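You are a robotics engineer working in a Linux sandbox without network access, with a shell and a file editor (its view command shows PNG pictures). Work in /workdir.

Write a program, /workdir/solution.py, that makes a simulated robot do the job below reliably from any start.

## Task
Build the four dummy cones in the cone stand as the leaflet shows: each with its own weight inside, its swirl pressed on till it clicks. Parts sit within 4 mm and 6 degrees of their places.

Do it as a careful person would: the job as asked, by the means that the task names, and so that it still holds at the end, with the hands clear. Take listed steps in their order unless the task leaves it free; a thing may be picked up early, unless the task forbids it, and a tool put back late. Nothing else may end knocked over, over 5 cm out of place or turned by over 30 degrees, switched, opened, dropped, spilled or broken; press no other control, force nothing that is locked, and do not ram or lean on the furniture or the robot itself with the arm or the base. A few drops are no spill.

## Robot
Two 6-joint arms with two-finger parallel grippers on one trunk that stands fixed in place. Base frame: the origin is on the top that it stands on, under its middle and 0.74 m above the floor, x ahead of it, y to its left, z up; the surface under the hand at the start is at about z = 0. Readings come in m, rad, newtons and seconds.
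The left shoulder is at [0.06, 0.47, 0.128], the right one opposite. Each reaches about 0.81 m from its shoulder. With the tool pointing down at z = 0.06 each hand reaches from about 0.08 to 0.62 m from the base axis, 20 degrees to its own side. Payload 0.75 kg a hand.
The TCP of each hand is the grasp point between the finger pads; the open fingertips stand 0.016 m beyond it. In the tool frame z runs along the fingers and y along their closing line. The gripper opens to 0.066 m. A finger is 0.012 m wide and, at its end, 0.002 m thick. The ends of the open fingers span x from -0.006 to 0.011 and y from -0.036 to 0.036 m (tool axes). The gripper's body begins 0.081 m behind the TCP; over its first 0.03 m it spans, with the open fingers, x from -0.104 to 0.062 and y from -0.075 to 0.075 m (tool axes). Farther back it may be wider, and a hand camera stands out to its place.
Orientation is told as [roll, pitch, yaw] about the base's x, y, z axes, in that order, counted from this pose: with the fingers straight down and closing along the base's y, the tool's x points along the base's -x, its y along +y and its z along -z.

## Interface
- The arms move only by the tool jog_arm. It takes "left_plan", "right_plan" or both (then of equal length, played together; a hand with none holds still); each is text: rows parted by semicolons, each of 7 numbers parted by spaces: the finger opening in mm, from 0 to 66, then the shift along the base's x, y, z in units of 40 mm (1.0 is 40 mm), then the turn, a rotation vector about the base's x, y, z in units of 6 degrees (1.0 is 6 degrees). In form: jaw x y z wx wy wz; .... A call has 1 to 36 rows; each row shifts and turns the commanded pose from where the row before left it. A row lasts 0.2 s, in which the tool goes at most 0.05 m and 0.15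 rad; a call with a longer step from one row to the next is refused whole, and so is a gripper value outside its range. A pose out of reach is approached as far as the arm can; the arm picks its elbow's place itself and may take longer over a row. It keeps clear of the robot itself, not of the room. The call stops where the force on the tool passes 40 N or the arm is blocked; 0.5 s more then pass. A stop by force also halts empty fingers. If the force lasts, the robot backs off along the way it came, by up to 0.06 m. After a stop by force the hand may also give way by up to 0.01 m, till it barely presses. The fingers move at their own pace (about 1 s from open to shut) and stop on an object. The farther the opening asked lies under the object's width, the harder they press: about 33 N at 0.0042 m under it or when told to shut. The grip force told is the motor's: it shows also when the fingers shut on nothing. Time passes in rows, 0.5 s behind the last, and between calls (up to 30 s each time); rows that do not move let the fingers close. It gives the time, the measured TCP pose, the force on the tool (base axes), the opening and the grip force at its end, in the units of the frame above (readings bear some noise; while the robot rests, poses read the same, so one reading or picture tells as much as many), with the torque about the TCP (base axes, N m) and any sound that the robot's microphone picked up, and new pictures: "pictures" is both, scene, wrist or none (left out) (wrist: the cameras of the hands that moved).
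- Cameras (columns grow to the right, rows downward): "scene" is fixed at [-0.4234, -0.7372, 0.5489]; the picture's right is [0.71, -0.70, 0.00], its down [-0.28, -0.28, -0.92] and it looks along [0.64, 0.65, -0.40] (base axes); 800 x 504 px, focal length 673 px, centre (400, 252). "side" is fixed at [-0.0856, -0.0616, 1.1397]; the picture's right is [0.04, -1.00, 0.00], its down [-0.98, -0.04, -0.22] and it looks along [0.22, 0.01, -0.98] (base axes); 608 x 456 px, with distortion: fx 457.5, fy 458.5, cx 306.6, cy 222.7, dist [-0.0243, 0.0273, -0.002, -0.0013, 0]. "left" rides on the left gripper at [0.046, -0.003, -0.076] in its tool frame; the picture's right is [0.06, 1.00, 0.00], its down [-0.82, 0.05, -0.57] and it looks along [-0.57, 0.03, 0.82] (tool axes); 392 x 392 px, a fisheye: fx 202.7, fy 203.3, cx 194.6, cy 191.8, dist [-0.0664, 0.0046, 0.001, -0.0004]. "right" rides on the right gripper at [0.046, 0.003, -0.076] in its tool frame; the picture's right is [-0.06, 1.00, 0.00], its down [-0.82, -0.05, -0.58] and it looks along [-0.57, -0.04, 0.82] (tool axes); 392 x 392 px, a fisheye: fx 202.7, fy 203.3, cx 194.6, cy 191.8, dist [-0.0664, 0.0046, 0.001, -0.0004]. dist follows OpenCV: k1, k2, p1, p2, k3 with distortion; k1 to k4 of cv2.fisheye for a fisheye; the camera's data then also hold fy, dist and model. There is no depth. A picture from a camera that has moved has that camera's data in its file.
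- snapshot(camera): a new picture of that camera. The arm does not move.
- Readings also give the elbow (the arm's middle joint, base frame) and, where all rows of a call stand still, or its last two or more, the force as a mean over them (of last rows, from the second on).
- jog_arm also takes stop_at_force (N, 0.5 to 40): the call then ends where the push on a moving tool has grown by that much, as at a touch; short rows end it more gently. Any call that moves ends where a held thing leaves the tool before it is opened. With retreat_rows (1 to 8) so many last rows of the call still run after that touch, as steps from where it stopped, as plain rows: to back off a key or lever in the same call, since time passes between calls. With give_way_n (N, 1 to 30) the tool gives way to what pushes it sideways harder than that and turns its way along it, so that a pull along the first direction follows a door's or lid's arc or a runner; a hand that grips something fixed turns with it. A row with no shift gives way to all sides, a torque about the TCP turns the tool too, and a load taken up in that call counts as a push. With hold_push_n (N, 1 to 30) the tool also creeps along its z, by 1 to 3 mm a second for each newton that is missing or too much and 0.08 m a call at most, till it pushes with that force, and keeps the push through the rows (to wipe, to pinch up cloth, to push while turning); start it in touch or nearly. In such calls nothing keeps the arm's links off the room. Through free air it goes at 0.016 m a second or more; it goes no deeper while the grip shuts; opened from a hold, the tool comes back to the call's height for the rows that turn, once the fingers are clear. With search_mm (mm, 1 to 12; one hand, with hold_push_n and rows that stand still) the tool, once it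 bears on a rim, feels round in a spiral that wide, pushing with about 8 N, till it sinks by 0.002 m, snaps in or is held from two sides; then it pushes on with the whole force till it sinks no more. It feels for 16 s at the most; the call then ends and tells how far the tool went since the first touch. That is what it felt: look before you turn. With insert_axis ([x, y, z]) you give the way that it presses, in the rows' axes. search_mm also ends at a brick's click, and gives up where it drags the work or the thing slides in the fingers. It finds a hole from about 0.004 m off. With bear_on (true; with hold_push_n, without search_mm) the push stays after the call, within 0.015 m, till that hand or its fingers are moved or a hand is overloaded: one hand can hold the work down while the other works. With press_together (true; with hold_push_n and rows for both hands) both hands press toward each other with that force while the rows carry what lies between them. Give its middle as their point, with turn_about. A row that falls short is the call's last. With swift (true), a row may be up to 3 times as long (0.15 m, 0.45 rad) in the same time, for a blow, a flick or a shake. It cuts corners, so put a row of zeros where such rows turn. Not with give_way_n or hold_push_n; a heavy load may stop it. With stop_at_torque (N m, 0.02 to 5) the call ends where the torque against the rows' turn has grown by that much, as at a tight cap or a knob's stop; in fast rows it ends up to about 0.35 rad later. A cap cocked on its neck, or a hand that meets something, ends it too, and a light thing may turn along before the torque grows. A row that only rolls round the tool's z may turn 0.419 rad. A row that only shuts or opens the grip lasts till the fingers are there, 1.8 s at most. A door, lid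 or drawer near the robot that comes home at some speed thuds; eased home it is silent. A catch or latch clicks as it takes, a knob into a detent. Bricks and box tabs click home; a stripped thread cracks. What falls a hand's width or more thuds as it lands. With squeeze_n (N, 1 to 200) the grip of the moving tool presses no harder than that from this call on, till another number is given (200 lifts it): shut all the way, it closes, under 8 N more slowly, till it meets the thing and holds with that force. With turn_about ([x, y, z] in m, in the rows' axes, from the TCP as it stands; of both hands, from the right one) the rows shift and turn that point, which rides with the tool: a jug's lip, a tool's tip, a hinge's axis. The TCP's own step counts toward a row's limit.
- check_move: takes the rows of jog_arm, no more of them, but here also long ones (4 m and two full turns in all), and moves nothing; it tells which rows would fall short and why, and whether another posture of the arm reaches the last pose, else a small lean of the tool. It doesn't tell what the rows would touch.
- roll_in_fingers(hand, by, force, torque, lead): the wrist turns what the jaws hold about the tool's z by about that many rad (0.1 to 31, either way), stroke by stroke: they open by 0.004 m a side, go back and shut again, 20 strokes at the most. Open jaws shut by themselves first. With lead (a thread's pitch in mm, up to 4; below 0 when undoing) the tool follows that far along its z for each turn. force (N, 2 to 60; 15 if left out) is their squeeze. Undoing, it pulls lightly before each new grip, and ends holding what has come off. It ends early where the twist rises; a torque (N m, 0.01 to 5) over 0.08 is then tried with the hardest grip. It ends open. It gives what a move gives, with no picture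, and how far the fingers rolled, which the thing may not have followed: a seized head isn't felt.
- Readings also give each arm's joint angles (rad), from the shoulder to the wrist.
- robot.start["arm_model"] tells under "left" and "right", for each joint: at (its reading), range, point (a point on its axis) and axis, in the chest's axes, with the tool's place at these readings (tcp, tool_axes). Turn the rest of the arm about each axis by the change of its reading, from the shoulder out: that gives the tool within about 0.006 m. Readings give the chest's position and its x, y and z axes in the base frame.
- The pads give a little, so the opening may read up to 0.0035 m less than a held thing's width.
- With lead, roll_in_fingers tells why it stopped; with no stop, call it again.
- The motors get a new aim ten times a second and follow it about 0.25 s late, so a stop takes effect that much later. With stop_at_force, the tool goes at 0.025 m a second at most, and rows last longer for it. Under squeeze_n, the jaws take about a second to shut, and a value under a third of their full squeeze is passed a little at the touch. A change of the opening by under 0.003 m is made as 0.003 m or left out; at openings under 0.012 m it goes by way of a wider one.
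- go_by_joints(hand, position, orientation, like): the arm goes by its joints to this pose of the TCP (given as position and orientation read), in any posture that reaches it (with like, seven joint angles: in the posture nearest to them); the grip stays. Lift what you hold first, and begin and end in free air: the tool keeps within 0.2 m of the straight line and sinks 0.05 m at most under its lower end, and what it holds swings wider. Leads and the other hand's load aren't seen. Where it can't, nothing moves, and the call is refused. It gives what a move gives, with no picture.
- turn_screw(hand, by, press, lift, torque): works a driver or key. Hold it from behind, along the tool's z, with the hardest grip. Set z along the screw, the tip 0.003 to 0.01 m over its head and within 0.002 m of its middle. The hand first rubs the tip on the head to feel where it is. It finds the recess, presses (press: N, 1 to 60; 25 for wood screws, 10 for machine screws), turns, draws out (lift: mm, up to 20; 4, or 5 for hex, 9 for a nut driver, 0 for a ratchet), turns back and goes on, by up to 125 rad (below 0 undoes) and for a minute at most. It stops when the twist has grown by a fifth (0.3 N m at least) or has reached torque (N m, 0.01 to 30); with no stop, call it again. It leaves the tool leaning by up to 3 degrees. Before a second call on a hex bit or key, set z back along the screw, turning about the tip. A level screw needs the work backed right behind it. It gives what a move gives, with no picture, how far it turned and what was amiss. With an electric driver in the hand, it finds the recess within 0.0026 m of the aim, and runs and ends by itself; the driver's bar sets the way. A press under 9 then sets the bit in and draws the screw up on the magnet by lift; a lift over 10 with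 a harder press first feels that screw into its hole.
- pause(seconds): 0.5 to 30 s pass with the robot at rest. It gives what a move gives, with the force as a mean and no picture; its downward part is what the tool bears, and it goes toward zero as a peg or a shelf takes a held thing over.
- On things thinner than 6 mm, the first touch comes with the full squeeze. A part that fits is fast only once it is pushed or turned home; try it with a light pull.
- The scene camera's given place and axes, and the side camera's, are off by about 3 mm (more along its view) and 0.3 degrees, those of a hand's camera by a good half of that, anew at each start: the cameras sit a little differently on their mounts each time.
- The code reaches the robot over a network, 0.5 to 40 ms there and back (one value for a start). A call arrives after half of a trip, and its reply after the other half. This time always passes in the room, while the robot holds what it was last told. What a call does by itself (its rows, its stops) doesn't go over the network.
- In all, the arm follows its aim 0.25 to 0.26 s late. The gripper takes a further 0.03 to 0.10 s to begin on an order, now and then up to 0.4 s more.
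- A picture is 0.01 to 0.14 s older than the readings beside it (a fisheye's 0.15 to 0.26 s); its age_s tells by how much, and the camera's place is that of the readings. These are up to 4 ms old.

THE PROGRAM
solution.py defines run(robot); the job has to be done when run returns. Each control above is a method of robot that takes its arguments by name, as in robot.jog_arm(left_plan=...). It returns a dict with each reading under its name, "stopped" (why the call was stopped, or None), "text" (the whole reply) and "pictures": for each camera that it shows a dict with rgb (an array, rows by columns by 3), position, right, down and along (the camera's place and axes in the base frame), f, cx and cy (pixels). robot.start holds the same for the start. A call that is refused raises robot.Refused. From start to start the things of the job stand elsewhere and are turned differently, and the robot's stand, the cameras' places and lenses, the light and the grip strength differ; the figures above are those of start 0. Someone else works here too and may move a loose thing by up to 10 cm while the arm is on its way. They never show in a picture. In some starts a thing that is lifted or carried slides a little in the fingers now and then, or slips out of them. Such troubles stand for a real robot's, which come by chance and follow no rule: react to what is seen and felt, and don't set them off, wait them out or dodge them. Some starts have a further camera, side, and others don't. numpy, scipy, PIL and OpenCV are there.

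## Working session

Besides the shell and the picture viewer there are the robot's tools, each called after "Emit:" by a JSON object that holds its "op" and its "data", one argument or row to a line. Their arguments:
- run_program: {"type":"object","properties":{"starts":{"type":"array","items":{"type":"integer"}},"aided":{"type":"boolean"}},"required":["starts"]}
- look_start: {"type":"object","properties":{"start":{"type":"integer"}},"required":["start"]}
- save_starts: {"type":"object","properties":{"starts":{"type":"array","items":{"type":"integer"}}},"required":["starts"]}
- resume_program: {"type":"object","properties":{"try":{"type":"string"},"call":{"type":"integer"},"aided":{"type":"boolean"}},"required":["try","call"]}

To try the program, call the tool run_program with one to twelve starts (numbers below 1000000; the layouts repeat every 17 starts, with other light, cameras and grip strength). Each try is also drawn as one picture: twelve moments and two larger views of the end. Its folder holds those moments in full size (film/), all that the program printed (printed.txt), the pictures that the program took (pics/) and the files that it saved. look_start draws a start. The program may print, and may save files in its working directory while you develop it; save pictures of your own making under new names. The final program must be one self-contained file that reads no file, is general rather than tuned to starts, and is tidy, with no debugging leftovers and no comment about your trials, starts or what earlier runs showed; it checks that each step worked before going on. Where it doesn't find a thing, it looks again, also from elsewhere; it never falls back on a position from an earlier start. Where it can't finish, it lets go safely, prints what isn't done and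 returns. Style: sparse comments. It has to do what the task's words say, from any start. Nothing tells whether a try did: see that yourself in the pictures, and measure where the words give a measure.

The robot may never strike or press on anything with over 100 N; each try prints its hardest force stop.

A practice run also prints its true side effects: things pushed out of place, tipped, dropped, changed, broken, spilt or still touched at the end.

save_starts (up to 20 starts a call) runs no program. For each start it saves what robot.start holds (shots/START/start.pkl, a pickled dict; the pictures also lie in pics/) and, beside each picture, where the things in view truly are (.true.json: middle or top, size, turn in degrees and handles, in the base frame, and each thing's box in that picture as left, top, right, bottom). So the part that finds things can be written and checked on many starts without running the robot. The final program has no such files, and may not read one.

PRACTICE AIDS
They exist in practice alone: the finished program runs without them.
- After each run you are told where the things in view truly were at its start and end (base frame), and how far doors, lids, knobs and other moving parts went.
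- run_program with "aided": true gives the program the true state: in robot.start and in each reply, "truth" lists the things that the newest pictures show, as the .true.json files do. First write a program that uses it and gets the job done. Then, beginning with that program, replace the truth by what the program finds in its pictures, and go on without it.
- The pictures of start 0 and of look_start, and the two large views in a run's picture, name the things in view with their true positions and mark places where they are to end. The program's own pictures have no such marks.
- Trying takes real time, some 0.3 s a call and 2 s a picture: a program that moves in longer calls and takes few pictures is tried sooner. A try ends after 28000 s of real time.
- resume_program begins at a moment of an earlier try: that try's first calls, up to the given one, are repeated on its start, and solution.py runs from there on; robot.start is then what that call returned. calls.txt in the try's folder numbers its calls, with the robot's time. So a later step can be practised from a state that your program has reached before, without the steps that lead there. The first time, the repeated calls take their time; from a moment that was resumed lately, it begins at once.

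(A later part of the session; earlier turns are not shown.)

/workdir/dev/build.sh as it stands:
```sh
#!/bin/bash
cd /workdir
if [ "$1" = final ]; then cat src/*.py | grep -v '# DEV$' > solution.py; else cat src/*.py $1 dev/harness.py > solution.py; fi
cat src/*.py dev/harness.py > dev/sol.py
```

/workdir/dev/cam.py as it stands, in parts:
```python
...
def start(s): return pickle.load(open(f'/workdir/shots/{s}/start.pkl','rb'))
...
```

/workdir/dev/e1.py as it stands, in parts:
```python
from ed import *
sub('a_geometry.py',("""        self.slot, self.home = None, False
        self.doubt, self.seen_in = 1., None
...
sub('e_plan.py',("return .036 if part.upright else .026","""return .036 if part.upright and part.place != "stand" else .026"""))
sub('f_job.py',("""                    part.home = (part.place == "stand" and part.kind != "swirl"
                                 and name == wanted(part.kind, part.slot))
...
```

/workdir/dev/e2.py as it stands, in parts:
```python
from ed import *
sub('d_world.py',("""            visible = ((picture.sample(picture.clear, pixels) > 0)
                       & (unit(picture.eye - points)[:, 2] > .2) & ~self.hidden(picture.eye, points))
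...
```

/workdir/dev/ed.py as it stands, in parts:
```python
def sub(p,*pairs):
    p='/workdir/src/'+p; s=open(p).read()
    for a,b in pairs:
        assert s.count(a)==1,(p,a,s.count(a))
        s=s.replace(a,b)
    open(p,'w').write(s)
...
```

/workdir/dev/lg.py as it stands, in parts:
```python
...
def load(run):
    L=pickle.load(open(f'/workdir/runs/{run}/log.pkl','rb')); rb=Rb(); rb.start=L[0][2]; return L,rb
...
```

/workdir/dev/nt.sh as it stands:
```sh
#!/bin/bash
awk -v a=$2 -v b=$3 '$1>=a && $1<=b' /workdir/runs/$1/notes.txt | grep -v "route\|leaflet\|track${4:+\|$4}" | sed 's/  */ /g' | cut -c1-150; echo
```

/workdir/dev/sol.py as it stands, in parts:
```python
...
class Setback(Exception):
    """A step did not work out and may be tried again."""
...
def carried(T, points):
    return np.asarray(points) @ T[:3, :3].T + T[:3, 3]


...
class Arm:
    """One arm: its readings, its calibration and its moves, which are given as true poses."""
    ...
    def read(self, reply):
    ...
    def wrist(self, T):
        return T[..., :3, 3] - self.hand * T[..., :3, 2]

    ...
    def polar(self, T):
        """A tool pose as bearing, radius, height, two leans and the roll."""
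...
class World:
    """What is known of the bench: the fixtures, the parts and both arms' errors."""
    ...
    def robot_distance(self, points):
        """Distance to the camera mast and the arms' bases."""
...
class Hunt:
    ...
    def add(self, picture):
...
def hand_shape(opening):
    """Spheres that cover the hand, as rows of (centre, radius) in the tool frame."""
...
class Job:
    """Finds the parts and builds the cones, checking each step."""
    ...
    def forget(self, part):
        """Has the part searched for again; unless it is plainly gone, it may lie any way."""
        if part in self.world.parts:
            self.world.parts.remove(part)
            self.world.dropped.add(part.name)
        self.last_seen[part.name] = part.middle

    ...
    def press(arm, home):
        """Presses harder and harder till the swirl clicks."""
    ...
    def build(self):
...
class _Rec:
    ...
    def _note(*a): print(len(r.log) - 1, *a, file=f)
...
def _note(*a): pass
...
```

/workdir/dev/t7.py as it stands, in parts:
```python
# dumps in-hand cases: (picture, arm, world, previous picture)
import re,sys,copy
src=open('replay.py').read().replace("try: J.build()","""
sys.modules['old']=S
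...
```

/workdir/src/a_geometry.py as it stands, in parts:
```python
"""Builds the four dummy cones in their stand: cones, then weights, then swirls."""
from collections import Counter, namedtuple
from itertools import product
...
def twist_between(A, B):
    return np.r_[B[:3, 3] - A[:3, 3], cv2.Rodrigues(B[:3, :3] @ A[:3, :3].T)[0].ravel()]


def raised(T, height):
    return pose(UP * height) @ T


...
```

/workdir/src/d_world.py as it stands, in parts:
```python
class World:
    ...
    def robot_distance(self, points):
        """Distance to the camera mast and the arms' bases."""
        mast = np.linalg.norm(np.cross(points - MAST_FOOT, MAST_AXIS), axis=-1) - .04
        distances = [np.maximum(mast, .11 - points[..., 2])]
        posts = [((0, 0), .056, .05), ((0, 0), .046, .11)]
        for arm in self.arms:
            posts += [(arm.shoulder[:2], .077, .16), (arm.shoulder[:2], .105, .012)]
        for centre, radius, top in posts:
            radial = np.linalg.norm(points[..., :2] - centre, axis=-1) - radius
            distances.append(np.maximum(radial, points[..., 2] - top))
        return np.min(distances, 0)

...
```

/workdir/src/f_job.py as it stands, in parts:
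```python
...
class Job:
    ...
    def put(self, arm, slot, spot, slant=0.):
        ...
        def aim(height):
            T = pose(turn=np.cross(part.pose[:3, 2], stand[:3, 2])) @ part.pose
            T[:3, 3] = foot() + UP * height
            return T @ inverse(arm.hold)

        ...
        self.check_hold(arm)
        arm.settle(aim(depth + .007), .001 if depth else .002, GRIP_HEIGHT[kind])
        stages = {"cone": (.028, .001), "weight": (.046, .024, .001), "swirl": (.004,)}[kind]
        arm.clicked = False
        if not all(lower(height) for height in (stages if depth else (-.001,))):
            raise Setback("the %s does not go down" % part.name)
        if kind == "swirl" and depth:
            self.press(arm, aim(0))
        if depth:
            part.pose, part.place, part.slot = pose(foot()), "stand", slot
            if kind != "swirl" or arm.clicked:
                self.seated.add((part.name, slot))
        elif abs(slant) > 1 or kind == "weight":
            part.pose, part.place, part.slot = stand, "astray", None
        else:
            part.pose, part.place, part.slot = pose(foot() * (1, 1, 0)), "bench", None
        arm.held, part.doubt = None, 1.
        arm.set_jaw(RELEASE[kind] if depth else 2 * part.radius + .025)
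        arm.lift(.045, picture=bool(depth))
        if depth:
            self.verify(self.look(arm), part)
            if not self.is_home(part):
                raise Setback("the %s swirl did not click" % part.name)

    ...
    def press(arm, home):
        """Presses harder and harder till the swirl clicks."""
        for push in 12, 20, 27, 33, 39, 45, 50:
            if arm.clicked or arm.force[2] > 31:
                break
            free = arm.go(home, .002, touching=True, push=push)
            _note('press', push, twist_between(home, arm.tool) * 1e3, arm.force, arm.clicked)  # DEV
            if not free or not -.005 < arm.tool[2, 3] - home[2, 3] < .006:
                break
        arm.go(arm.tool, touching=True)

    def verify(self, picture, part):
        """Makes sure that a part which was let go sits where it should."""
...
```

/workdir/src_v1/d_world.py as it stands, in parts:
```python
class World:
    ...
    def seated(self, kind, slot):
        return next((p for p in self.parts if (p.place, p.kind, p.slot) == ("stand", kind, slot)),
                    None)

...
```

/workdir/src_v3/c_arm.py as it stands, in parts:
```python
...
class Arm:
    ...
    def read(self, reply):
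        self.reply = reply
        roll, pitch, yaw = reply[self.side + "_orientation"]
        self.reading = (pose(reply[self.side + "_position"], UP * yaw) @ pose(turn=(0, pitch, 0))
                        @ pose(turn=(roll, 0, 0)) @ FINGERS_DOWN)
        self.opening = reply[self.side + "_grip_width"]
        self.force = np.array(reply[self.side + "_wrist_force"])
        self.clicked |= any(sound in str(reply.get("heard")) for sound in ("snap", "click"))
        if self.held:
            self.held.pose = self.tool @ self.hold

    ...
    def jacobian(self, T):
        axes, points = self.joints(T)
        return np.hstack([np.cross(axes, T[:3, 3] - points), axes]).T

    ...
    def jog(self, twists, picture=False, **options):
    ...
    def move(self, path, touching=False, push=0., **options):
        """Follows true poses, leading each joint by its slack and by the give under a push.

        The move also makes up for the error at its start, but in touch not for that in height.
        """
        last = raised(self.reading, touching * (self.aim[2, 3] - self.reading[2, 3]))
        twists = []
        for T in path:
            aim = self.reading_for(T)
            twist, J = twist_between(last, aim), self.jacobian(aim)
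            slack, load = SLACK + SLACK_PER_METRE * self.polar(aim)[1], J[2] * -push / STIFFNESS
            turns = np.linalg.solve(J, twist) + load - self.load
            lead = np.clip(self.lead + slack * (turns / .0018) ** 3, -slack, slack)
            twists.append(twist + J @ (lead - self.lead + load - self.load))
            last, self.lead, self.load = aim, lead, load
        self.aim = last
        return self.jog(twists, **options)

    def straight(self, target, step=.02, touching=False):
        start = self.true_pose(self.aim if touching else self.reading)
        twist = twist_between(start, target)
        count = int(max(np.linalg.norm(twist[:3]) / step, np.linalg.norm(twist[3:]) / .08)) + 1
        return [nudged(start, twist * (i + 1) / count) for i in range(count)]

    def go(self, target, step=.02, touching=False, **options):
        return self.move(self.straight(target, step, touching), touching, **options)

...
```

```bash
cd /workdir; python3 dev/rep.py 022 | cut -c1-140; grep -E "PLAN (cream|pink|green|brown)| press | placed (cream|pink|green|brown)" runs/022_start76/notes.txt runs/022_start77/notes.txt | cut -d/ -f2- | sed 's/  */ /g' | cut -c1-130
```

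```text
== 022_start70 plans 15 push [20, 33, 27, 12] minshare hand 0.68 placed 0.73
   227 PLAN brown 3 0.0 right 0 None 
      231 SETBACK the fingers met something beside the brown
     ! 231 right hand out of reach, approached as far as the arm can: row 5 (row 5: the arm would meet the robot's body; 
== 022_start71 plans 13 push [27, 33, 33, 20] minshare hand 0.65 placed 0.82
   82 PLAN black 0 0.9 right 20 None 
      89 hold [ -0.1 -0.2 6.4 1.7 -25. -0.6] 0.0165 False
== 022_start72 plans 13 push [33, 33, 33, 27] minshare hand 0.79 placed 0.79
== 022_start73 plans 12 push [27, 33, 20, 33] minshare hand 0.74 placed 0.81
== 022_start74 plans 14 push [20, 33, 27, 27] minshare hand 0.76 placed 0.86
   52 PLAN cone 0 0.0 left 0 None 
      60 RETRY the left arm was stopped on its way stopped in row 6 (left hand): the held thing left the tool; the commanded pose is now
      60 SETBACK the left arm was stopped on its way ['stopped in row 6 (left hand): the held thing left the tool; the commanded pose is
      68 NOTE found cone astray None [134.2 234.1 23.4] 79
     ! 60 stopped in row 6 (left hand): the held thing left the tool; the commanded pose is now the measured one
== 022_start75 plans 14 push [33, 27, 33, 27] minshare hand 0.78 placed 0.77
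== 022_start76 plans 13 push [33, 20, 33, 20] minshare hand 0.76 placed 0.79
   181 PLAN pink 1 1.7 left 30 None 
      201 placed pink 1 0.96 [-0.2 2.1 2. -0.9 5.2 -0. ]
== 022_start77 plans 17 push [33, 39, 33, 27] minshare hand 0.72 placed 0.81
   45 PLAN cone 3 2.5 left 0 [180. 40.] 
      47 SETBACK the cone is not where it was
== 022_start78 plans 16 push [20, 27, 33, 33] minshare hand 0.73 placed 0.77
   14 PLAN cone 3 2.5 left 0 [160. 0.] 
      15 SETBACK the cone is not where it was
== 022_start79 plans 12 push [27, 33, 33, 27] minshare hand 0.69 placed 0.77
== 022_start80 plans 14 push [27, 27, 33, 20] minshare hand 0.68 placed 0.71
   30 PLAN cone 2 0.0 left 0 None 
      31 SETBACK the cone is not where it was
== 022_start82 plans 15 push [20, 27, 20, 27] minshare hand 0.7 placed 0.81
022_start76/notes.txt:127 PLAN cream 0 2.5 right 0 [180. -40.] 
022_start76/notes.txt:139 PLAN green 2 2.0 left 15 None 
022_start76/notes.txt:155 press 12 [-0.8 0.9 2.2 3. 3.8 1.6] [-1.5 2.3 9.5] False
022_start76/notes.txt:156 press 20 [-0.4 0.5 2.1 0.3 0.4 -3.9] [ 0.4 0.4 17. ] False
022_start76/notes.txt:157 press 27 [-0.5 0.6 2. -0.2 1.4 -0.2] [ 1.3 -2.6 20.1] False
022_start76/notes.txt:158 press 33 [-0.5 0.9 1. 4.4 3.6 1.9] [-2.1 3.7 18.9] True
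022_start76/notes.txt:161 placed green 2 0.85 [ 1.5 0.1 2.1 -1. -11.1 -0. ]
022_start76/notes.txt:161 PLAN brown 3 0.0 right 0 None 
022_start76/notes.txt:177 press 12 [ 0.3 0.6 1.1 -1.8 -4.6 2.4] [ 2. 3.2 18. ] False
022_start76/notes.txt:178 press 20 [-0.1 -0.3 0.1 1.2 -4.6 1.4] [ 3.6 5.1 21.5] True
022_start76/notes.txt:181 placed brown 3 0.89 [ 0.9 -1.1 1.1 -11.6 -3.7 0. ]
022_start76/notes.txt:181 PLAN pink 1 1.7 left 30 None 
022_start76/notes.txt:195 press 12 [0.5 1. 1.3 0.2 0.6 8.8] [ 1.2 -0.9 12.3] False
022_start76/notes.txt:196 press 20 [-0.2 0.8 1.2 3.6 -1.7 -5. ] [ 0.6 1.4 17.4] False
022_start76/notes.txt:197 press 27 [-0.2 1.1 1.1 1.7 5.1 -4.3] [ 1.9 2.2 21.8] False
022_start76/notes.txt:198 press 33 [-0.1 1.3 0.9 1.7 5.3 -1.4] [ 4.1 -0.6 20.6] True
022_start76/notes.txt:201 placed pink 1 0.96 [-0.2 2.1 2. -0.9 5.2 -0. ]
022_start76/notes.txt:201 PLAN cream 0 0.0 left 0 None 
022_start76/notes.txt:214 press 12 [-0.3 -0.6 1.4 -4.1 -0.1 1.5] [ 1. -0.5 16.5] False
022_start76/notes.txt:215 press 20 [ 0.1 0.8 0.7 -0.5 -0.7 0.4] [ 1. -0.1 15.4] True
022_start76/notes.txt:218 placed cream 0 0.89 [ 0.9 0.3 0.7 0.1 -5.6 -0. ]
022_start77/notes.txt:210 PLAN pink 1 0.3 right 10 None 
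022_start77/notes.txt:222 press 12 [ 0.2 0.1 1.8 2. -6.3 0.5] [ 4.7 5.2 16.2] False
022_start77/notes.txt:223 press 20 [-0.3 -0.6 1.8 -0.6 -0.5 -1. ] [-2.2 -1.7 13.2] False
022_start77/notes.txt:224 press 27 [-0.5 -0.7 1.7 -0.6 -0.5 -1. ] [-1.1 -2.2 16. ] False
022_start77/notes.txt:225 press 33 [-0.1 -0.8 0.9 -5. 1.8 -0.2] [-3.1 -3.3 17.3] True
022_start77/notes.txt:228 placed pink 1 0.86 [ 1. 0.5 1.8 0.1 -2. -0. ]
022_start77/notes.txt:228 PLAN cream 0 1.6 left 30 None 
022_start77/notes.txt:242 press 12 [-0.5 1.2 1.2 -0.6 3.9 11.3] [ 1.4 -0.3 13.1] False
022_start77/notes.txt:243 press 20 [-0.8 1. 1. 2.7 -1.8 0.9] [ 1.4 -1.4 20. ] False
022_start77/notes.txt:244 press 27 [-0.6 1.2 0.9 3. 0.7 -6. ] [ 0.1 1.5 21.1] False
022_start77/notes.txt:245 press 33 [-0.6 1.2 0.8 1.7 1.8 -6.9] [ 2.2 -1.1 24.6] False
022_start77/notes.txt:246 press 39 [-0.7 1.8 0.3 3.9 2.4 8.8] [-0.9 2.7 25.5] True
022_start77/notes.txt:249 placed cream 0 0.85 [-0.1 0.8 1.8 6.3 -4.3 -0. ]
022_start77/notes.txt:249 PLAN green 2 0.1 right 5 None 
022_start77/notes.txt:265 press 12 [-0.1 -0.6 1.4 -3.5 -8.1 1.7] [-0.5 -1. 14.1] False
022_start77/notes.txt:266 press 20 [ 0.1 -0.8 1.3 0.3 -0.9 0.1] [-0.1 -1. 17. ] False
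022_start77/notes.txt:267 press 27 [-0.1 -1. 1.2 -1.2 0.4 0.1] [-3.3 -3.6 18.7] False
022_start77/notes.txt:268 press 33 [ 0.2 -0.7 0.5 -4.9 3.8 -0.1] [-3.6 -5. 20.1] True
022_start77/notes.txt:271 placed green 2 0.91 [ 0.1 1.2 0.4 3.4 -2. 0. ]
022_start77/notes.txt:271 PLAN brown 3 0.0 right 0 None 
022_start77/notes.txt:282 press 12 [ 0.2 0.3 1.6 10.1 -1.5 -0.8] [ 1.4 2.2 18. ] False
022_start77/notes.txt:283 press 20 [-0.9 0. 1.7 -1. -3.4 2.2] [-1.9 0.3 15.3] False
022_start77/notes.txt:284 press 27 [-0.5 0.2 0.5 -5.8 6.2 1.8] [-1. 1.5 17.2] True
022_start77/notes.txt:287 placed brown 3 0.81 [ 0.7 -0.3 0.8 0.5 0.9 -0. ]
```

```bash
cd /workdir; ls runs/022_start76 runs/022_start76/film | head -40; cd dev; python3 - <<'EOF'
import pickle
from sol import *
np.set_printoptions(suppress=True,precision=3)
for run,rng in (('76',range(194,202)),('77',range(241,250))):
    L=pickle.load(open(f'/workdir/runs/022_start{run}/log.pkl','rb'))
    for i in rng:
        n,k,r,dt=L[i]; print(run,i,r.get('heard'),r['left_position'],r['left_wrist_force'],r['left_grip_width'])
L=pickle.load(open(f'/workdir/runs/022_start70/log.pkl','rb'))
class R: start=L[0][2]
arms=[Arm(R,'left'),Arm(R,'right')]; w=World(arms); a=arms[1]
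for i in range(229,238):
    r=L[i][2]; a.read(r); S=hand_shape(a.opening)
    P=carried(a.reading,S[:,:3]); d=w.robot_distance(P)-S[:,3]; j=d.argmin()
    print(i,a.polar(a.reading),round(d[j]*1e3),S[j],a.wrist(a.reading)-a.shoulder,[l[58:170] for l in r['text'].split('\n') if "body" in l])
EOF
./nt.sh 022_start70 227 234
```

```text
runs/022_start76:
calls.txt
film
film.png
log.pkl
notes.txt
pics
printed.txt
sol.py
solution.py

runs/022_start76/film:
00_0s.png
01_26s.png
02_45s.png
03_73s.png
04_98s.png
05_129s.png
06_157s.png
07_202s.png
08_252s.png
09_315s.png
10_370s.png
11_448s.png
76 194 None [0.3921, 0.093, 0.099] [0.6, -0.6, 2.2] 0.0524
76 195 None [0.3917, 0.094, 0.0965] [1.2, -0.9, 12.3] 0.0524
76 196 None [0.391, 0.0938, 0.0964] [0.6, 1.4, 17.4] 0.0524
76 197 None [0.3909, 0.0941, 0.0963] [1.9, 2.2, 21.8] 0.0524
76 198 snap [0.391, 0.0943, 0.0961] [4.1, -0.6, 20.6] 0.0524
76 199 pop [0.3908, 0.091, 0.0985] [0.0, 0.6, -4.0] 0.0524
76 200 None [0.3914, 0.0899, 0.1003] [-0.8, 0.8, -3.2] 0.0643
76 201 None [0.3923, 0.0885, 0.1427] [-0.2, 1.3, -2.7] 0.0643
77 241 None [0.3903, 0.0751, 0.1] [1.1, -0.5, 1.9] 0.0526
77 242 None [0.3898, 0.0763, 0.0978] [1.4, -0.3, 13.1] 0.0524
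77 243 None [0.3895, 0.0761, 0.0976] [1.4, -1.4, 20.0] 0.0524
77 244 None [0.3896, 0.0762, 0.0975] [0.1, 1.5, 21.1] 0.0524
77 245 None [0.3896, 0.0762, 0.0974] [2.2, -1.1, 24.6] 0.0524
77 246 snap [0.3896, 0.0769, 0.0969] [-0.9, 2.7, 25.5] 0.0524
77 247 pop [0.3912, 0.0705, 0.1022] [-1.2, 3.0, -2.1] 0.0526
77 248 None [0.3919, 0.0682, 0.1051] [-2.7, 3.0, -1.3] 0.0636
77 249 None [0.3917, 0.0682, 0.1403] [-0.1, 0.1, -3.2] 0.0636
229 [ 0.123  0.149  0.068 -0.024  0.023 -0.394] 10 [ 0.052  0.    -0.082  0.018] [0.152 0.024 0.14 ] []
230 [ 0.132  0.146  0.065 -0.016  0.028 -0.406] 8 [ 0.052  0.    -0.082  0.018] [0.15  0.023 0.137] []
231 [ 0.138  0.148  0.047 -0.016  0.022 -0.414] 10 [ 0.052  0.    -0.082  0.018] [0.151 0.024 0.118] [" row 5 (row 5: the arm would meet the robot's body; short by 0.005 m and 0.0 rad)"]
232 [ 0.134  0.145  0.123 -0.019  0.044 -0.418] 29 [ 0.052  0.    -0.082  0.018] [0.152 0.024 0.194] []
233 [ 0.147  0.15   0.115 -0.042  0.198  0.096] 28 [ 0.052  0.    -0.082  0.018] [0.186 0.036 0.183] []
234 [ 0.146  0.153  0.071 -0.043  0.191  0.106] 23 [ 0.052  0.    -0.082  0.018] [0.187 0.036 0.139] []
235 [ 0.143  0.15   0.067 -0.044  0.198  0.105] 21 [ 0.052  0.    -0.082  0.018] [0.186 0.036 0.134] []
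236 [ 0.134  0.15   0.028 -0.042  0.193  0.111] 20 [ 0.052  0.    -0.082  0.018] [0.185 0.034 0.096] []
237 [ 0.138  0.149  0.027 -0.041  0.199  0.112] 20 [ 0.052  0.    -0.082  0.018] [0.186 0.034 0.095] []
227 placed green 2 0.93 [ 0.3 0.4 1.2 1.4 -4.4 0. ]
227 PLAN brown 3 0.0 right 0 None 
228 sight brown [ 208.9 -444. 35.4] [ 96. 100.] 0
228 settle 0 [ -0.3 -3.2 -64.5] [0.7 1.3 0.1]
229 settle 1 [-1.7 1.4 -1.1] [ 0.2 0.2 -0.3]
230 settle 2 [0.9 0.5 1.9] [-0.2 -0.1 -0.1]
231 SETBACK the fingers met something beside the brown [None, None]
232 PLAN brown 3 0.7 right -10 None 
233 sight brown [ 209.2 -444.2 35.8] [ 98. 100.] 0
233 settle 0 [ -0.2 -0.9 -47.3] [-0.1 -0. 0.1]
234 settle 1 [-2.6 -1.1 -3. ] [-0.1 0.3 -0.3]
```

```bash
cd /workdir/dev; cat > t32.py <<'EOF'
import pickle, numpy as np, glob, sys, collections
np.set_printoptions(suppress=True,precision=1)
C=collections.Counter(); M=[]
for f in sorted(sum((glob.glob(f'/workdir/runs/{p}*/log.pkl') for p in sys.argv[1:]),[])):
    L=pickle.load(open(f,'rb'))
    for i,(n,k,r,dt) in enumerate(L):
        if isinstance(r,str) or n!='jog_arm': continue
        h=r.get('heard'); s='right' if 'right_plan' in k else 'left'
        if h: C[str(h)]+=1
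        if h and 'snap' in str(h) and i+3<len(L):
            p=[np.array(L[i+j][2][s+'_position'])*1e3 for j in range(3)]
            M.append(np.r_[p[1]-p[0],p[2]-p[0]])
        if h and 'pop' in str(h): print(f[14:-8],i,h,M[-1])
M=np.array(M); print(C,len(M))
for a in (M[:,:3],M[:,3:]): print('lateral',np.percentile(np.linalg.norm(a[:,:2],axis=1),[50,90,99,100]),'z',np.percentile(a[:,2],[0,10,50,90,100]))
EOF
python3 t32.py 013 014 015 016 017 018 019 021 022; grep -il pop ../runs/020_*/calls.txt; sed -n 195,202p ../runs/022_start76/calls.txt | cut -c1-200
```

```text
018_start43 349 pop [ 0.5 -0.2  0.3  1.5 -0.7  0.6]
022_start76 199 pop [-0.2 -3.3  2.4  0.4 -4.4  4.2]
022_start77 247 pop [ 1.6 -6.4  5.3  2.3 -8.7  8.2]
Counter({'snap': 170, 'thud': 45, 'pop': 3, 'thud, thud, thud': 2}) 169
lateral [0.9 2.2 4.2 6.6] z [-0.3  0.1  1.2  4.2  7.9]
lateral [1.6 4.  6.7 9. ] z [0.  0.6 2.5 5.9 9.1]
195 409.4 s jog_arm
196 410.1 s jog_arm
197 410.9 s jog_arm
198 411.6 s jog_arm
199 412.5 s jog_arm
200 413.6 s jog_arm
201 415.7 s jog_arm
202 420.1 s jog_arm
```

```bash
cd /workdir/dev; ./nt.sh 018_start43 338 356 | cut -c1-130; python3 - <<'EOF'
import pickle
L=pickle.load(open(f'/workdir/runs/018_start43/log.pkl','rb'))
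for i in range(344,356):
    n,k,r,dt=L[i]; s='right' if 'right_plan' in k else 'left'; print(i,s,r.get('heard'),r[s+'_position'],r[s+'_wrist_force'],r[s+'_grip_width'])
print([ (t['name'],t.get('centre') or t) for t in L[-1][2].get('truth',[]) if 'swirl' in t['name']][:4])
EOF
```

```text
338 grip 0.052
338 inhand 0.96
338 hold [ 0.1 -0.2 -0.2 -0.4 1.5 -0. ] 0.052 True
339 put cost 0.0005110055346955396
340 like 0.68
341 like 0.99
341 settle 0 [-0.9 0.4 -5.7] [-0.1 0. 0. ]
342 settle 1 [1.3 0.9 0.2] [ 0.2 -0.3 -0.1]
343 settle 2 [-0.2 -1. 0.7] [-0.1 0.1 -0.1]
344 down 4 True [-1.4 0.1 -0.5 2.7 -0.3 0. ] [0.9 0.8 1.7]
345 press 12 [-0.5 -0.2 1.3 2.9 -3.1 -1.7] [ 1.2 1.8 13.7] False
346 press 20 [-0.8 -0.6 1.3 0.7 -1. -1.8] [ 0.1 0.4 13.3] False
347 press 27 [-0.6 -0.3 1.2 -5.7 -2. 3.2] [-2.2 -2.7 15.4] False
348 press 33 [-0.5 -0.3 0.6 -3.9 3. 3. ] [-3.1 -2.7 19.2] True
351 placed brown 3 0.81 [ 0.6 -0.4 -0. 3. -2.7 -0. ]

344 right None [0.3899, -0.1712, 0.1005] [0.9, 0.8, 1.7] 0.052
345 right None [0.3908, -0.1715, 0.0983] [1.2, 1.8, 13.7] 0.052
346 right None [0.3905, -0.1719, 0.0983] [0.1, 0.4, 13.3] 0.052
347 right None [0.3907, -0.1716, 0.0982] [-2.2, -2.7, 15.4] 0.052
348 right snap [0.3908, -0.1716, 0.0976] [-3.1, -2.7, 19.2] 0.0522
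349 right pop [0.3913, -0.1718, 0.0979] [0.9, 0.5, -2.7] 0.052
350 right snap [0.3923, -0.1723, 0.0982] [1.1, 0.6, -2.3] 0.064
351 right None [0.3947, -0.1704, 0.1418] [-0.4, 0.0, -3.7] 0.064
352 right None [0.2889, -0.5365, 0.2336] [5.3, -0.2, 2.0] 0.064Traceback (most recent call last):
  File "<stdin>", line 4, in <module>
IndexError: list index out of range
```

```bash
cd /workdir/dev; cat > e3.py <<'EOF'
from ed import *
sub('d_world.py',("(arm.shoulder[:2], .077, .16)","(arm.shoulder[:2], .085, .16)"))
sub('c_arm.py',("""        self.clicked |= any(sound in str(reply.get("heard")) for sound in ("snap", "click"))
""","""        for sound in re.findall("snap|click|pop", str(reply.get("heard"))):
            self.clicked = sound != "pop"
"""),
("""        The move also makes up for the error at its start, but in touch not for that in height.
        \"\"\"
        last = raised(self.reading, touching * (self.aim[2, 3] - self.reading[2, 3]))
        twists = []
""","""        In free air the move also makes up for the error at its start.
        \"\"\"
        last, twists = self.aim if touching else self.reading, []
"""),
("""    def straight(self, target""","""    def relax(self):
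        \"\"\"Ends a push, leaving the aim where the joints' friction keeps the hand still.\"\"\"
        twist = twist_between(self.aim, self.reading)
        twist -= self.jacobian(self.aim) @ (self.load + self.lead / 2)
        self.aim, self.lead, self.load = self.reading, self.lead / 2, np.zeros(6)
        self.jog([twist / 2] * 2)

    def straight(self, target"""))
sub('a_geometry.py',("from collections import","import re\nfrom collections import"))
sub('f_job.py',("        arm.go(arm.tool, touching=True)\n","        arm.relax()\n"),
("""            if kind != "swirl" or arm.clicked:
                self.seated.add((part.name, slot))
""",""),
("""        if depth:
            self.verify(""","""        if depth:
            if kind != "swirl" or arm.clicked:
                self.seated.add((part.name, slot))
            self.verify("""),
("the %s swirl did not click","the %s swirl is not clicked on"))
EOF
python3 e3.py; cd ..; bash dev/build.sh
```

```text
(no output)
```

Emit:
{"op": "run_program", "data": {
  "starts": [76,77,70,93,94,99]
}}

```text
start 76: the program ran to its end; ended at 567 s after 255 calls; force stops 0; side effects: none; picture: runs/023_start76/film.png
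truly, at the start (base frame, m): dummy cone middle [0.115, 0.324, 0.038], turned 164.0 degrees; ballast weight middle [0.255, 0.02, 0.044], turned -90.0 degrees; dummy cone middle [0.198, 0.301, 0.038], turned -84.0 degrees; ballast weight middle [0.255, 0.14, 0.044], turned -90.0 degrees; dummy cone middle [0.142, 0.154, 0.038], turned -6.0 degrees; ballast weight middle [0.255, -0.04, 0.044], turned -90.0 degrees; dummy cone middle [0.287, 0.315, 0.038], turned 123.0 degrees; ballast weight middle [0.255, 0.08, 0.044], turned -90.0 degrees; dummy swirl middle [0.517, -0.223, 0.035], turned 158.0 degrees; dummy swirl middle [0.128, -0.179, 0.035], turned 108.0 degrees; dummy swirl middle [0.464, 0.105, 0.035], turned 180.0 degrees; dummy swirl middle [0.353, -0.192, 0.035], turned -87.0 degrees
truly, at the end (base frame, m): dummy cone middle [0.39, 0.169, 0.043], turned -152.0 degrees; ballast weight middle [0.389, 0.169, 0.049], turned -77.0 degrees; dummy cone middle [0.39, -0.07, 0.043], turned -104.0 degrees; ballast weight middle [0.389, 0.09, 0.049], turned -78.0 degrees; dummy cone middle [0.39, 0.01, 0.043], turned 10.0 degrees; ballast weight middle [0.39, 0.01, 0.049], turned -74.0 degrees; dummy cone middle [0.39, 0.09, 0.043], turned 109.0 degrees; ballast weight middle [0.39, -0.07, 0.049], turned -123.0 degrees; dummy swirl middle [0.39, 0.169, 0.108], turned -126.0 degrees; dummy swirl middle [0.39, 0.09, 0.108], turned 149.0 degrees; dummy swirl middle [0.39, 0.01, 0.108], turned -90.0 degrees; dummy swirl middle [0.39, -0.07, 0.108], turned -87.0 degrees
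All four cones are built.

start 77: the program ran to its end; ended at 544 s after 254 calls; force stops 0; side effects: none; picture: runs/023_start77/film.png
truly, at the start (base frame, m): dummy cone middle [0.487, 0.226, 0.038], turned 21.0 degrees; ballast weight middle [0.255, -0.08, 0.044], turned -90.0 degrees; dummy cone middle [0.286, 0.416, 0.038], turned -11.0 degrees; ballast weight middle [0.255, 0.04, 0.044], turned -90.0 degrees; dummy cone middle [0.412, 0.383, 0.038], turned -2.0 degrees; ballast weight middle [0.255, -0.14, 0.044], turned -90.0 degrees; dummy cone middle [0.242, 0.18, 0.038], turned 141.0 degrees; ballast weight middle [0.255, -0.02, 0.044], turned -90.0 degrees; dummy swirl middle [0.079, -0.182, 0.035], turned -115.0 degrees; dummy swirl middle [0.256, -0.349, 0.035], turned 123.0 degrees; dummy swirl middle [0.477, -0.104, 0.035], turned -62.0 degrees; dummy swirl middle [0.388, -0.303, 0.035], turned 2.0 degrees; leaflet middle [0.645, -0.069, 0.133], turned -89.0 degrees
truly, at the end (base frame, m): dummy cone middle [0.39, -0.01, 0.043], turned -44.0 degrees; ballast weight middle [0.389, 0.069, 0.049], turned -60.0 degrees; dummy cone middle [0.389, -0.09, 0.043], turned -101.0 degrees; ballast weight middle [0.39, -0.01, 0.049], turned -107.0 degrees; dummy cone middle [0.389, 0.07, 0.043], turned -32.0 degrees; ballast weight middle [0.389, -0.09, 0.049], turned -105.0 degrees; dummy cone middle [0.39, -0.169, 0.043], turned 96.0 degrees; ballast weight middle [0.389, -0.169, 0.049], turned -104.0 degrees; dummy swirl middle [0.389, 0.07, 0.108], turned -70.0 degrees; dummy swirl middle [0.39, -0.01, 0.108], turned 152.0 degrees; dummy swirl middle [0.389, -0.09, 0.108], turned -47.0 degrees; dummy swirl middle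 [0.39, -0.169, 0.108], turned 17.0 degrees
All four cones are built.

start 70: the program ran to its end; ended at 461 s after 225 calls; force stops 0; side effects: none; picture: runs/023_start70/film.png
truly, at the start (base frame, m): dummy cone middle [0.288, 0.166, 0.038], turned 6.0 degrees; ballast weight middle [0.255, -0.13, 0.044], turned -90.0 degrees; dummy cone middle [0.151, 0.043, 0.038], turned 106.0 degrees; ballast weight middle [0.255, -0.01, 0.044], turned -90.0 degrees; dummy cone middle [0.476, -0.042, 0.038], turned 166.0 degrees; ballast weight middle [0.255, -0.19, 0.044], turned -90.0 degrees; dummy cone middle [0.473, 0.165, 0.038], turned -26.0 degrees; ballast weight middle [0.255, -0.07, 0.044], turned -90.0 degrees; dummy swirl middle [0.346, -0.345, 0.035], turned -164.0 degrees; dummy swirl middle [0.097, -0.264, 0.035], turned 131.0 degrees; dummy swirl middle [0.481, -0.167, 0.035], turned -101.0 degrees; dummy swirl middle [0.203, -0.447, 0.035], turned 120.0 degrees; leaflet middle [0.645, -0.129, 0.133], turned -91.0 degrees
truly, at the end (base frame, m): dummy cone middle [0.39, -0.219, 0.043], turned -39.0 degrees; ballast weight middle [0.389, 0.02, 0.049], turned -90.0 degrees; dummy cone middle [0.39, 0.02, 0.043], turned 119.0 degrees; ballast weight middle [0.391, -0.06, 0.049], turned -105.0 degrees; dummy cone middle [0.391, -0.061, 0.043], turned 169.0 degrees; ballast weight middle [0.391, -0.14, 0.049], turned -105.0 degrees; dummy cone middle [0.391, -0.14, 0.043], turned -97.0 degrees; ballast weight middle [0.39, -0.219, 0.049], turned -118.0 degrees; dummy swirl middle [0.39, 0.02, 0.108], turned -134.0 degrees; dummy swirl middle [0.391, -0.061, 0.108], turned 100.0 degrees; dummy swirl middle [0.391, -0.14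, 0.108], turned -86.0 degrees; dummy swirl middle [0.39, -0.219, 0.108], turned 149.0 degrees
All four cones are built.

start 93: the program ran to its end; ended at 452 s after 216 calls; force stops 0; side effects: none; picture: runs/023_start93/film.png
truly, at the start (base frame, m): dummy cone middle [0.115, 0.324, 0.038], turned 164.0 degrees; ballast weight middle [0.255, 0.02, 0.044], turned -90.0 degrees; dummy cone middle [0.198, 0.301, 0.038], turned -84.0 degrees; ballast weight middle [0.255, 0.14, 0.044], turned -90.0 degrees; dummy cone middle [0.142, 0.154, 0.038], turned -6.0 degrees; ballast weight middle [0.255, -0.04, 0.044], turned -90.0 degrees; dummy cone middle [0.287, 0.315, 0.038], turned 123.0 degrees; ballast weight middle [0.255, 0.08, 0.044], turned -90.0 degrees; dummy swirl middle [0.517, -0.223, 0.035], turned 158.0 degrees; dummy swirl middle [0.128, -0.179, 0.035], turned 108.0 degrees; dummy swirl middle [0.464, 0.105, 0.035], turned 180.0 degrees; dummy swirl middle [0.353, -0.192, 0.035], turned -87.0 degrees
truly, at the end (base frame, m): dummy cone middle [0.389, 0.17, 0.043], turned 165.0 degrees; ballast weight middle [0.389, 0.17, 0.049], turned -75.0 degrees; dummy cone middle [0.39, -0.07, 0.043], turned -101.0 degrees; ballast weight middle [0.39, 0.09, 0.049], turned -74.0 degrees; dummy cone middle [0.39, 0.01, 0.043], turned 10.0 degrees; ballast weight middle [0.389, 0.011, 0.049], turned -74.0 degrees; dummy cone middle [0.39, 0.09, 0.043], turned 108.0 degrees; ballast weight middle [0.39, -0.07, 0.049], turned -121.0 degrees; dummy swirl middle [0.389, 0.17, 0.108], turned -128.0 degrees; dummy swirl middle [0.39, 0.09, 0.108], turned 154.0 degrees; dummy swirl middle [0.39, 0.01, 0.108], turned -91.0 degrees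; dummy swirl middle [0.39, -0.07, 0.108], turned -87.0 degrees
All four cones are built.

start 94: the program ran to its end; ended at 529 s after 251 calls; force stops 0; side effects: none; picture: runs/023_start94/film.png
truly, at the start (base frame, m): dummy cone middle [0.487, 0.226, 0.038], turned 21.0 degrees; ballast weight middle [0.255, -0.08, 0.044], turned -90.0 degrees; dummy cone middle [0.286, 0.416, 0.038], turned -11.0 degrees; ballast weight middle [0.255, 0.04, 0.044], turned -90.0 degrees; dummy cone middle [0.412, 0.383, 0.038], turned -2.0 degrees; ballast weight middle [0.255, -0.14, 0.044], turned -90.0 degrees; dummy cone middle [0.242, 0.18, 0.038], turned 141.0 degrees; ballast weight middle [0.255, -0.02, 0.044], turned -90.0 degrees; dummy swirl middle [0.079, -0.182, 0.035], turned -115.0 degrees; dummy swirl middle [0.256, -0.349, 0.035], turned 123.0 degrees; dummy swirl middle [0.477, -0.104, 0.035], turned -62.0 degrees; dummy swirl middle [0.388, -0.303, 0.035], turned 2.0 degrees; leaflet middle [0.645, -0.069, 0.133], turned -89.0 degrees
truly, at the end (base frame, m): dummy cone middle [0.39, -0.01, 0.043], turned -44.0 degrees; ballast weight middle [0.389, 0.069, 0.049], turned -59.0 degrees; dummy cone middle [0.389, 0.07, 0.043], turned -41.0 degrees; ballast weight middle [0.389, -0.01, 0.049], turned -110.0 degrees; dummy cone middle [0.389, -0.09, 0.043], turned -91.0 degrees; ballast weight middle [0.389, -0.09, 0.049], turned -105.0 degrees; dummy cone middle [0.39, -0.17, 0.043], turned 89.0 degrees; ballast weight middle [0.39, -0.17, 0.049], turned -106.0 degrees; dummy swirl middle [0.389, 0.07, 0.108], turned -70.0 degrees; dummy swirl middle [0.39, -0.01, 0.108], turned 153.0 degrees; dummy swirl middle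 [0.389, -0.09, 0.108], turned -47.0 degrees; dummy swirl middle [0.39, -0.17, 0.108], turned 17.0 degrees
All four cones are built.

start 99: the program ran to its end; ended at 532 s after 260 calls; force stops 0; side effects: none; picture: runs/023_start99/film.png
truly, at the start (base frame, m): dummy cone middle [0.214, 0.284, 0.038], turned 71.0 degrees; ballast weight middle [0.255, -0.03, 0.044], turned -90.0 degrees; dummy cone middle [0.502, 0.065, 0.038], turned 104.0 degrees; ballast weight middle [0.255, 0.09, 0.044], turned -90.0 degrees; dummy cone middle [0.143, 0.085, 0.038], turned -12.0 degrees; ballast weight middle [0.255, -0.09, 0.044], turned -90.0 degrees; dummy cone middle [0.351, 0.284, 0.038], turned -145.0 degrees; ballast weight middle [0.255, 0.03, 0.044], turned -90.0 degrees; dummy swirl middle [0.132, -0.345, 0.035], turned -16.0 degrees; dummy swirl middle [0.284, -0.242, 0.035], turned 100.0 degrees; dummy swirl middle [0.496, -0.209, 0.035], turned -105.0 degrees; dummy swirl middle [0.146, -0.229, 0.035], turned -100.0 degrees; leaflet middle [0.655, -0.082, 0.133], turned -92.0 degrees
truly, at the end (base frame, m): dummy cone middle [0.39, -0.119, 0.043], turned 10.0 degrees; ballast weight middle [0.389, 0.12, 0.049], turned -59.0 degrees; dummy cone middle [0.389, 0.12, 0.043], turned 105.0 degrees; ballast weight middle [0.39, 0.041, 0.049], turned -75.0 degrees; dummy cone middle [0.389, -0.04, 0.043], turned -42.0 degrees; ballast weight middle [0.389, -0.04, 0.049], turned -89.0 degrees; dummy cone middle [0.39, 0.041, 0.043], turned -158.0 degrees; ballast weight middle [0.39, -0.119, 0.049], turned -121.0 degrees; dummy swirl middle [0.389, 0.12, 0.108], turned 45.0 degrees; dummy swirl middle [0.39, 0.041, 0.108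], turned 130.0 degrees; dummy swirl middle [0.389, -0.04, 0.108], turned -76.0 degrees; dummy swirl middle [0.39, -0.119, 0.108], turned -130.0 degrees
All four cones are built.
```

```bash
cd /workdir/dev; python3 rep.py 023 | cut -c1-130; python3 t32.py 023; cat > t33.py <<'EOF'
import pickle, numpy as np, glob, sys
np.set_printoptions(suppress=True,precision=1,sign=' ',floatmode='fixed')
for f in sorted(glob.glob(f'/workdir/runs/{sys.argv[1]}*/log.pkl')):
    L=pickle.load(open(f,'rb'))
    for i,(n,k,r,dt) in enumerate(L):
        if isinstance(r,str) or n!='jog_arm': continue
        s='right' if 'right_plan' in k else 'left'
        if 'snap' in str(r.get('heard')):
            p=[np.array(L[i+j][2][s+'_position'])*1e3 for j in range(3)]; F=[np.array(L[i+j][2][s+'_wrist_force']).round().astype(int) for j in range(3)]
            print(f[23:-8],i,s[0],round(np.degrees(np.hypot(*r[s+'_orientation'][:2]))),p[1]-p[0],p[2]-p[0],*F)
EOF
python3 t33.py 023
```

```text
== 023_start70 plans 14 push [33, 20, 20, 20] minshare hand 0.77 placed 0.79
== 023_start76 plans 16 push [20, 27, 27, 27] minshare hand 0.74 placed 0.83
   80 PLAN steel 3 0.4 right 15 None 
      88 SETBACK the steel did not come up [None, 'stopped in row 4 (right hand): the held thing left the tool; the commanded pose
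      94 NOTE found steel rack None [260.2 75.2 43.6] 0
   94 PLAN steel 3 0.4 right 15 None 
      103 SETBACK the steel did not come up [None, 'stopped in row 4 (right hand): the held thing left the tool; the commanded pos
      109 NOTE found steel rack None [260.1 75.2 43.6] 0
   131 PLAN blue 1 0.0 left 5 None 
      140 SETBACK the blue did not come up ['stopped in row 4 (left hand): the held thing left the tool; the commanded pose is now
      145 NOTE found blue rack None [260.6 135.2 43.6] 0
     ! 88 stopped in row 4 (right hand): the held thing left the tool; the commanded pose is now the measured one
     ! 140 stopped in row 4 (left hand): the held thing left the tool; the commanded pose is now the measured one
== 023_start77 plans 16 push [33, 20, 27, 20] minshare hand 0.72 placed 0.78
== 023_start93 plans 13 push [27, 33, 20, 27] minshare hand 0.35 placed 0.86
   145 PLAN green 2 1.9 left 15 None 
      155 hold [ 4.7 0. 18. -4.1 21.5 1.2] 0.0481 False
== 023_start94 plans 15 push [27, 20, 20, 20] minshare hand 0.81 placed 0.8
   111 PLAN blue 1 0.5 right 15 None 
      117 hold [ -0. -0.1 3.2 -0.8 -22.2 0.2] 0.0166 False
== 023_start99 plans 15 push [39, 33, 20, 27] minshare hand 0.86 placed 0.8
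   94 PLAN cone 0 0.7 left 15 None 
      99 hold [-0.2 0.2 -3.5 -0.3 -6.7 0.1] 0.0531 True
Counter({'snap': 24}) 24
lateral [0.1 0.2 0.5 0.5] z [-0.5 -0.2  0.1  0.4  0.5]
lateral [0.5 1.7 2.5 2.6] z [-3.6 -1.6 -0.1  0.4  0.8]
70 170 r 14 [-0.1  0.1  0.1] [-0.3 -0.4  0.8] [ 10  13  25] [ 3  4  5] [-5 -8 -2]
70 188 r 4 [ 0.1  0.1  0.1] [ 0.0  0.2  0.2] [  4   6  20] [ 3  3  8] [-1  0  0]
70 206 r 1 [ 0.0  0.1  0.1] [-0.1 -0.1  0.4] [  4   3  22] [-1  0  6] [-3 -2 -1]
70 221 r 11 [-0.1  0.0  0.1] [ 0.0  0.1  0.3] [  5   4  19] [ 5  4  8] [-1 -1 -1]
76 199 l 13 [ 0.1  0.0  0.0] [ 0.4 -0.1 -0.1] [ 4 -5 19] [ 1  0  4] [ 4 -4  1]
76 216 r 6 [ 0.2  0.0  0.4] [ 0.1 -0.2  0.1] [-1  2 17] [  5   5  10] [ 0  0  1]
76 233 l 28 [ 0.2 -0.1 -0.2] [ 1.1  1.0 -0.1] [ 7 -7 19] [ 1 -2  6] [ 0  1  0]
76 251 l 2 [ 0.1 -0.2  0.0] [ 0.1 -0.2 -0.1] [ 2 -1 25] [ 0  0  6] [ 0 -1  0]
77 198 r 10 [-0.1 -0.1  0.1] [-2.1 -1.5 -3.6] [  2   3  21] [ 6  7  8] [ 3  4  1]
77 215 l 25 [-0.1 -0.1  0.1] [-0.8  0.9 -1.3] [ 3 -4 20] [ 1  0  5] [ 2 -3  2]
77 236 r 4 [ 0.1 -0.1  0.1] [ 0.0 -0.1  0.1] [  3   3  22] [ 1  0  4] [ 2  1  1]
77 250 r 1 [ 0.0  0.1  0.1] [-0.8  0.2 -1.3] [  4   3  20] [ 4  1  9] [ 2  2  1]
93 162 l 14 [-0.1  0.0  0.0] [-0.1  0.7 -0.9] [ 3 -3 22] [ 0 -1  6] [ 1 -1  2]
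93 180 r 5 [ 0.0  0.1  0.3] [-1.0 -1.2 -1.5] [  4   7  23] [ 3  3  7] [ 4  3  2]
93 196 l 29 [ 0.0 -0.2  0.0] [ 0.1 -1.0  0.4] [ 1 -1 15] [ 0 -3  4] [ 1 -2  0]
93 212 l 3 [ 0.0  0.1  0.0] [-0.9  0.8 -1.3] [ 2 -3 24] [ 3 -4  7] [ 2 -2  1]
94 190 r 9 [-0.1 -0.2  0.4] [-1.0 -1.5 -2.2] [  6   8  23] [ 1  2  4] [ 3  4  2]
94 209 l 30 [-0.3  0.2 -0.4] [-0.5  0.5 -0.9] [ 1 -2 15] [ 1 -5  5] [ 2 -3  2]
94 229 r 5 [ 0.1  0.1  0.1] [ 0.0 -0.1 -0.2] [  3   2  21] [ 2  2  6] [ 2  2  1]
94 247 r 2 [ 0.0 -0.1  0.1] [-1.0 -1.8 -1.6] [  4   4  20] [ 2  2  7] [ 2  2  2]
99 207 r 19 [-0.1  0.2 -0.5] [-0.3  0.5 -0.2] [  7  12  22] [ 4  6  3] [ 0  1  1]
99 225 r 2 [-0.1  0.5  0.1] [-0.2  0.4  0.3] [ 0 -1 20] [-7 -8 -4] [-4 -5 -1]
99 240 r 2 [-0.1  0.1 -0.1] [ 0.0  0.1  0.1] [  4   4  22] [ 2  4  6] [-2  0  0]
99 256 l 2 [-0.1 -0.2  0.5] [ 0.0 -0.5  0.3] [ 4 -2 25] [ 0  1  6] [ 0 -2  1]
```

```bash
cd /workdir/dev; ./nt.sh 023_start99 201 207 | cut -c1-110;  ./nt.sh 023_start99 219 226 | cut -c1-110; ./nt.sh 023_start70 164 170 | cut -c1-110; ./nt.sh 023_start70 185 188 | cut -c1-110; grep -h " press " ../runs/022*/notes.txt | python3 -c "
import sys,re,numpy as np
for name in [0]:
    V=np.array([[float(x) for x in re.findall(r'-?\d+\.?\d*',l)] for l in sys.stdin if 'True' in l]); print(np.percentile(np.hypot(V[:,8],V[:,9]),[50,90,100]), np.percentile(V[:,10],[0,50,100]), V[:,1].mean())"
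```

```text
201 settle 2 [ 0.1 -0. 0.3] [ 0. -0. 0.]
202 down 4 True [-0.1 -0.9 0.7 3.4 -2.1 -0. ] [5.7 5.4 0.6]
203 press 12 [-0.3 -1.1 1.3 2.5 -3.7 -0.6] [ 5. 7.4 15.6] False
204 press 20 [-0.7 -1.8 1.7 -0.1 -2.2 0.4] [ 1.6 1.9 15.6] False
205 press 27 [-0.8 -2.1 1.8 -3.5 -0.1 -0.6] [ 0.2 -2.1 15.1] False
206 press 33 [-0.7 -2.1 1.8 -5.3 0.9 -0.6] [-1.4 -2.9 17.4] False
207 press 39 [-0.6 -2.2 1.3 -6.1 1.4 0.3] [ 6.6 11.8 21.5] True

219 settle 2 [-0.7 -1.1 -4.5] [-0.8 0.4 -0. ]
220 settle 3 [-0.5 0.4 0.5] [-0. 0.2 0. ]
221 down 4 True [-0.2 0.3 -2. -6.8 0.7 -0. ] [2.5 2. 5.8]
222 press 12 [ 0. 0.4 1.7 -5. -0.3 0. ] [ 1.6 0. 17.5] False
223 press 20 [-0.2 0.3 1.7 -5. -0.3 0. ] [ 0.3 -1.9 17.6] False
224 press 27 [-0.2 0.2 1.7 -5. -0.3 0. ] [-1.9 -4. 18.4] False
225 press 33 [ 0.1 -0.4 0.4 -9.9 1.4 -0. ] [ 0. -1.4 20.5] True

164 like 0.99
164 settle 0 [-0.3 0.6 9.5] [ 1.1 -0.4 0. ]
165 settle 1 [ 0.4 -0.7 -0.1] [-0.2 -0.1 0. ]
166 down 4 True [-1.5 -0.8 -1.3 -0.4 1.4 -0. ] [5.4 7.4 2.3]
167 press 12 [-0.7 -0.7 1.9 0.3 -1.3 -0.6] [ 1.1 1. 10. ] False
168 press 20 [-0.7 -0.8 1.7 0.3 -1.3 1.4] [ 3.1 3.3 17.9] False
169 press 27 [-0.7 -0.8 1.6 0.3 -1.3 0.4] [ 6. 6.4 21.4] False
170 press 33 [-0.6 -1.2 0.9 -0.6 -0.8 0.4] [ 9.7 13.4 25.1] True

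185 down 4 True [-1.3 -0.1 3.4 4.9 -5. 0. ] [3. 3. 2.7]
186 down 4 True [-0.1 -1.6 -0.8 -0.1 -2.8 0. ] [-4.6 -5.7 -1.7]
187 press 12 [-0.2 -0.6 1.6 4.9 -0.9 0.2] [ 3.7 4.9 17.2] False
188 press 20 [-0.5 -0.7 0.7 3.5 0.6 0.2] [ 3.7 5.8 19.9] True

[ 3.46842784  7.96046895 17.08800749] [13.2 20.4 26.4] 27.979166666666668
```

```bash
cd /workdir/dev; cat > x4.py <<'EOF'


def run(robot):
    job = Job(robot); press, verify = job.press, job.verify; n = Counter()
    def weak(arm, home):
        n[arm.held.name] += 1
        if n[arm.held.name] > 1 or arm.held.name == 'green': return press(arm, home)
        arm.go(home, .002, touching=True, push=8); arm.relax(); _note('NOTE weak press', arm.clicked)
    def doubt(picture, part):
        key = ('v', part.name, part.slot); n[key] += 1
        if n[key] == 1 and (part.name in ('steel', 'blue', 'black', 'green') or key[1:] in (('cone', 1), ('cone', 2))):
            if part.name in ('steel', 'blue') or key[1:] == ('cone', 1): job.seated.discard(key[1:])
            job.forget(part); raise Setback('doubt')
        verify(picture, part)
    job.press, job.verify = weak, doubt
    job.build()
EOF
cd ..; bash dev/build.sh dev/x4.py
```

```text
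(no output)
```

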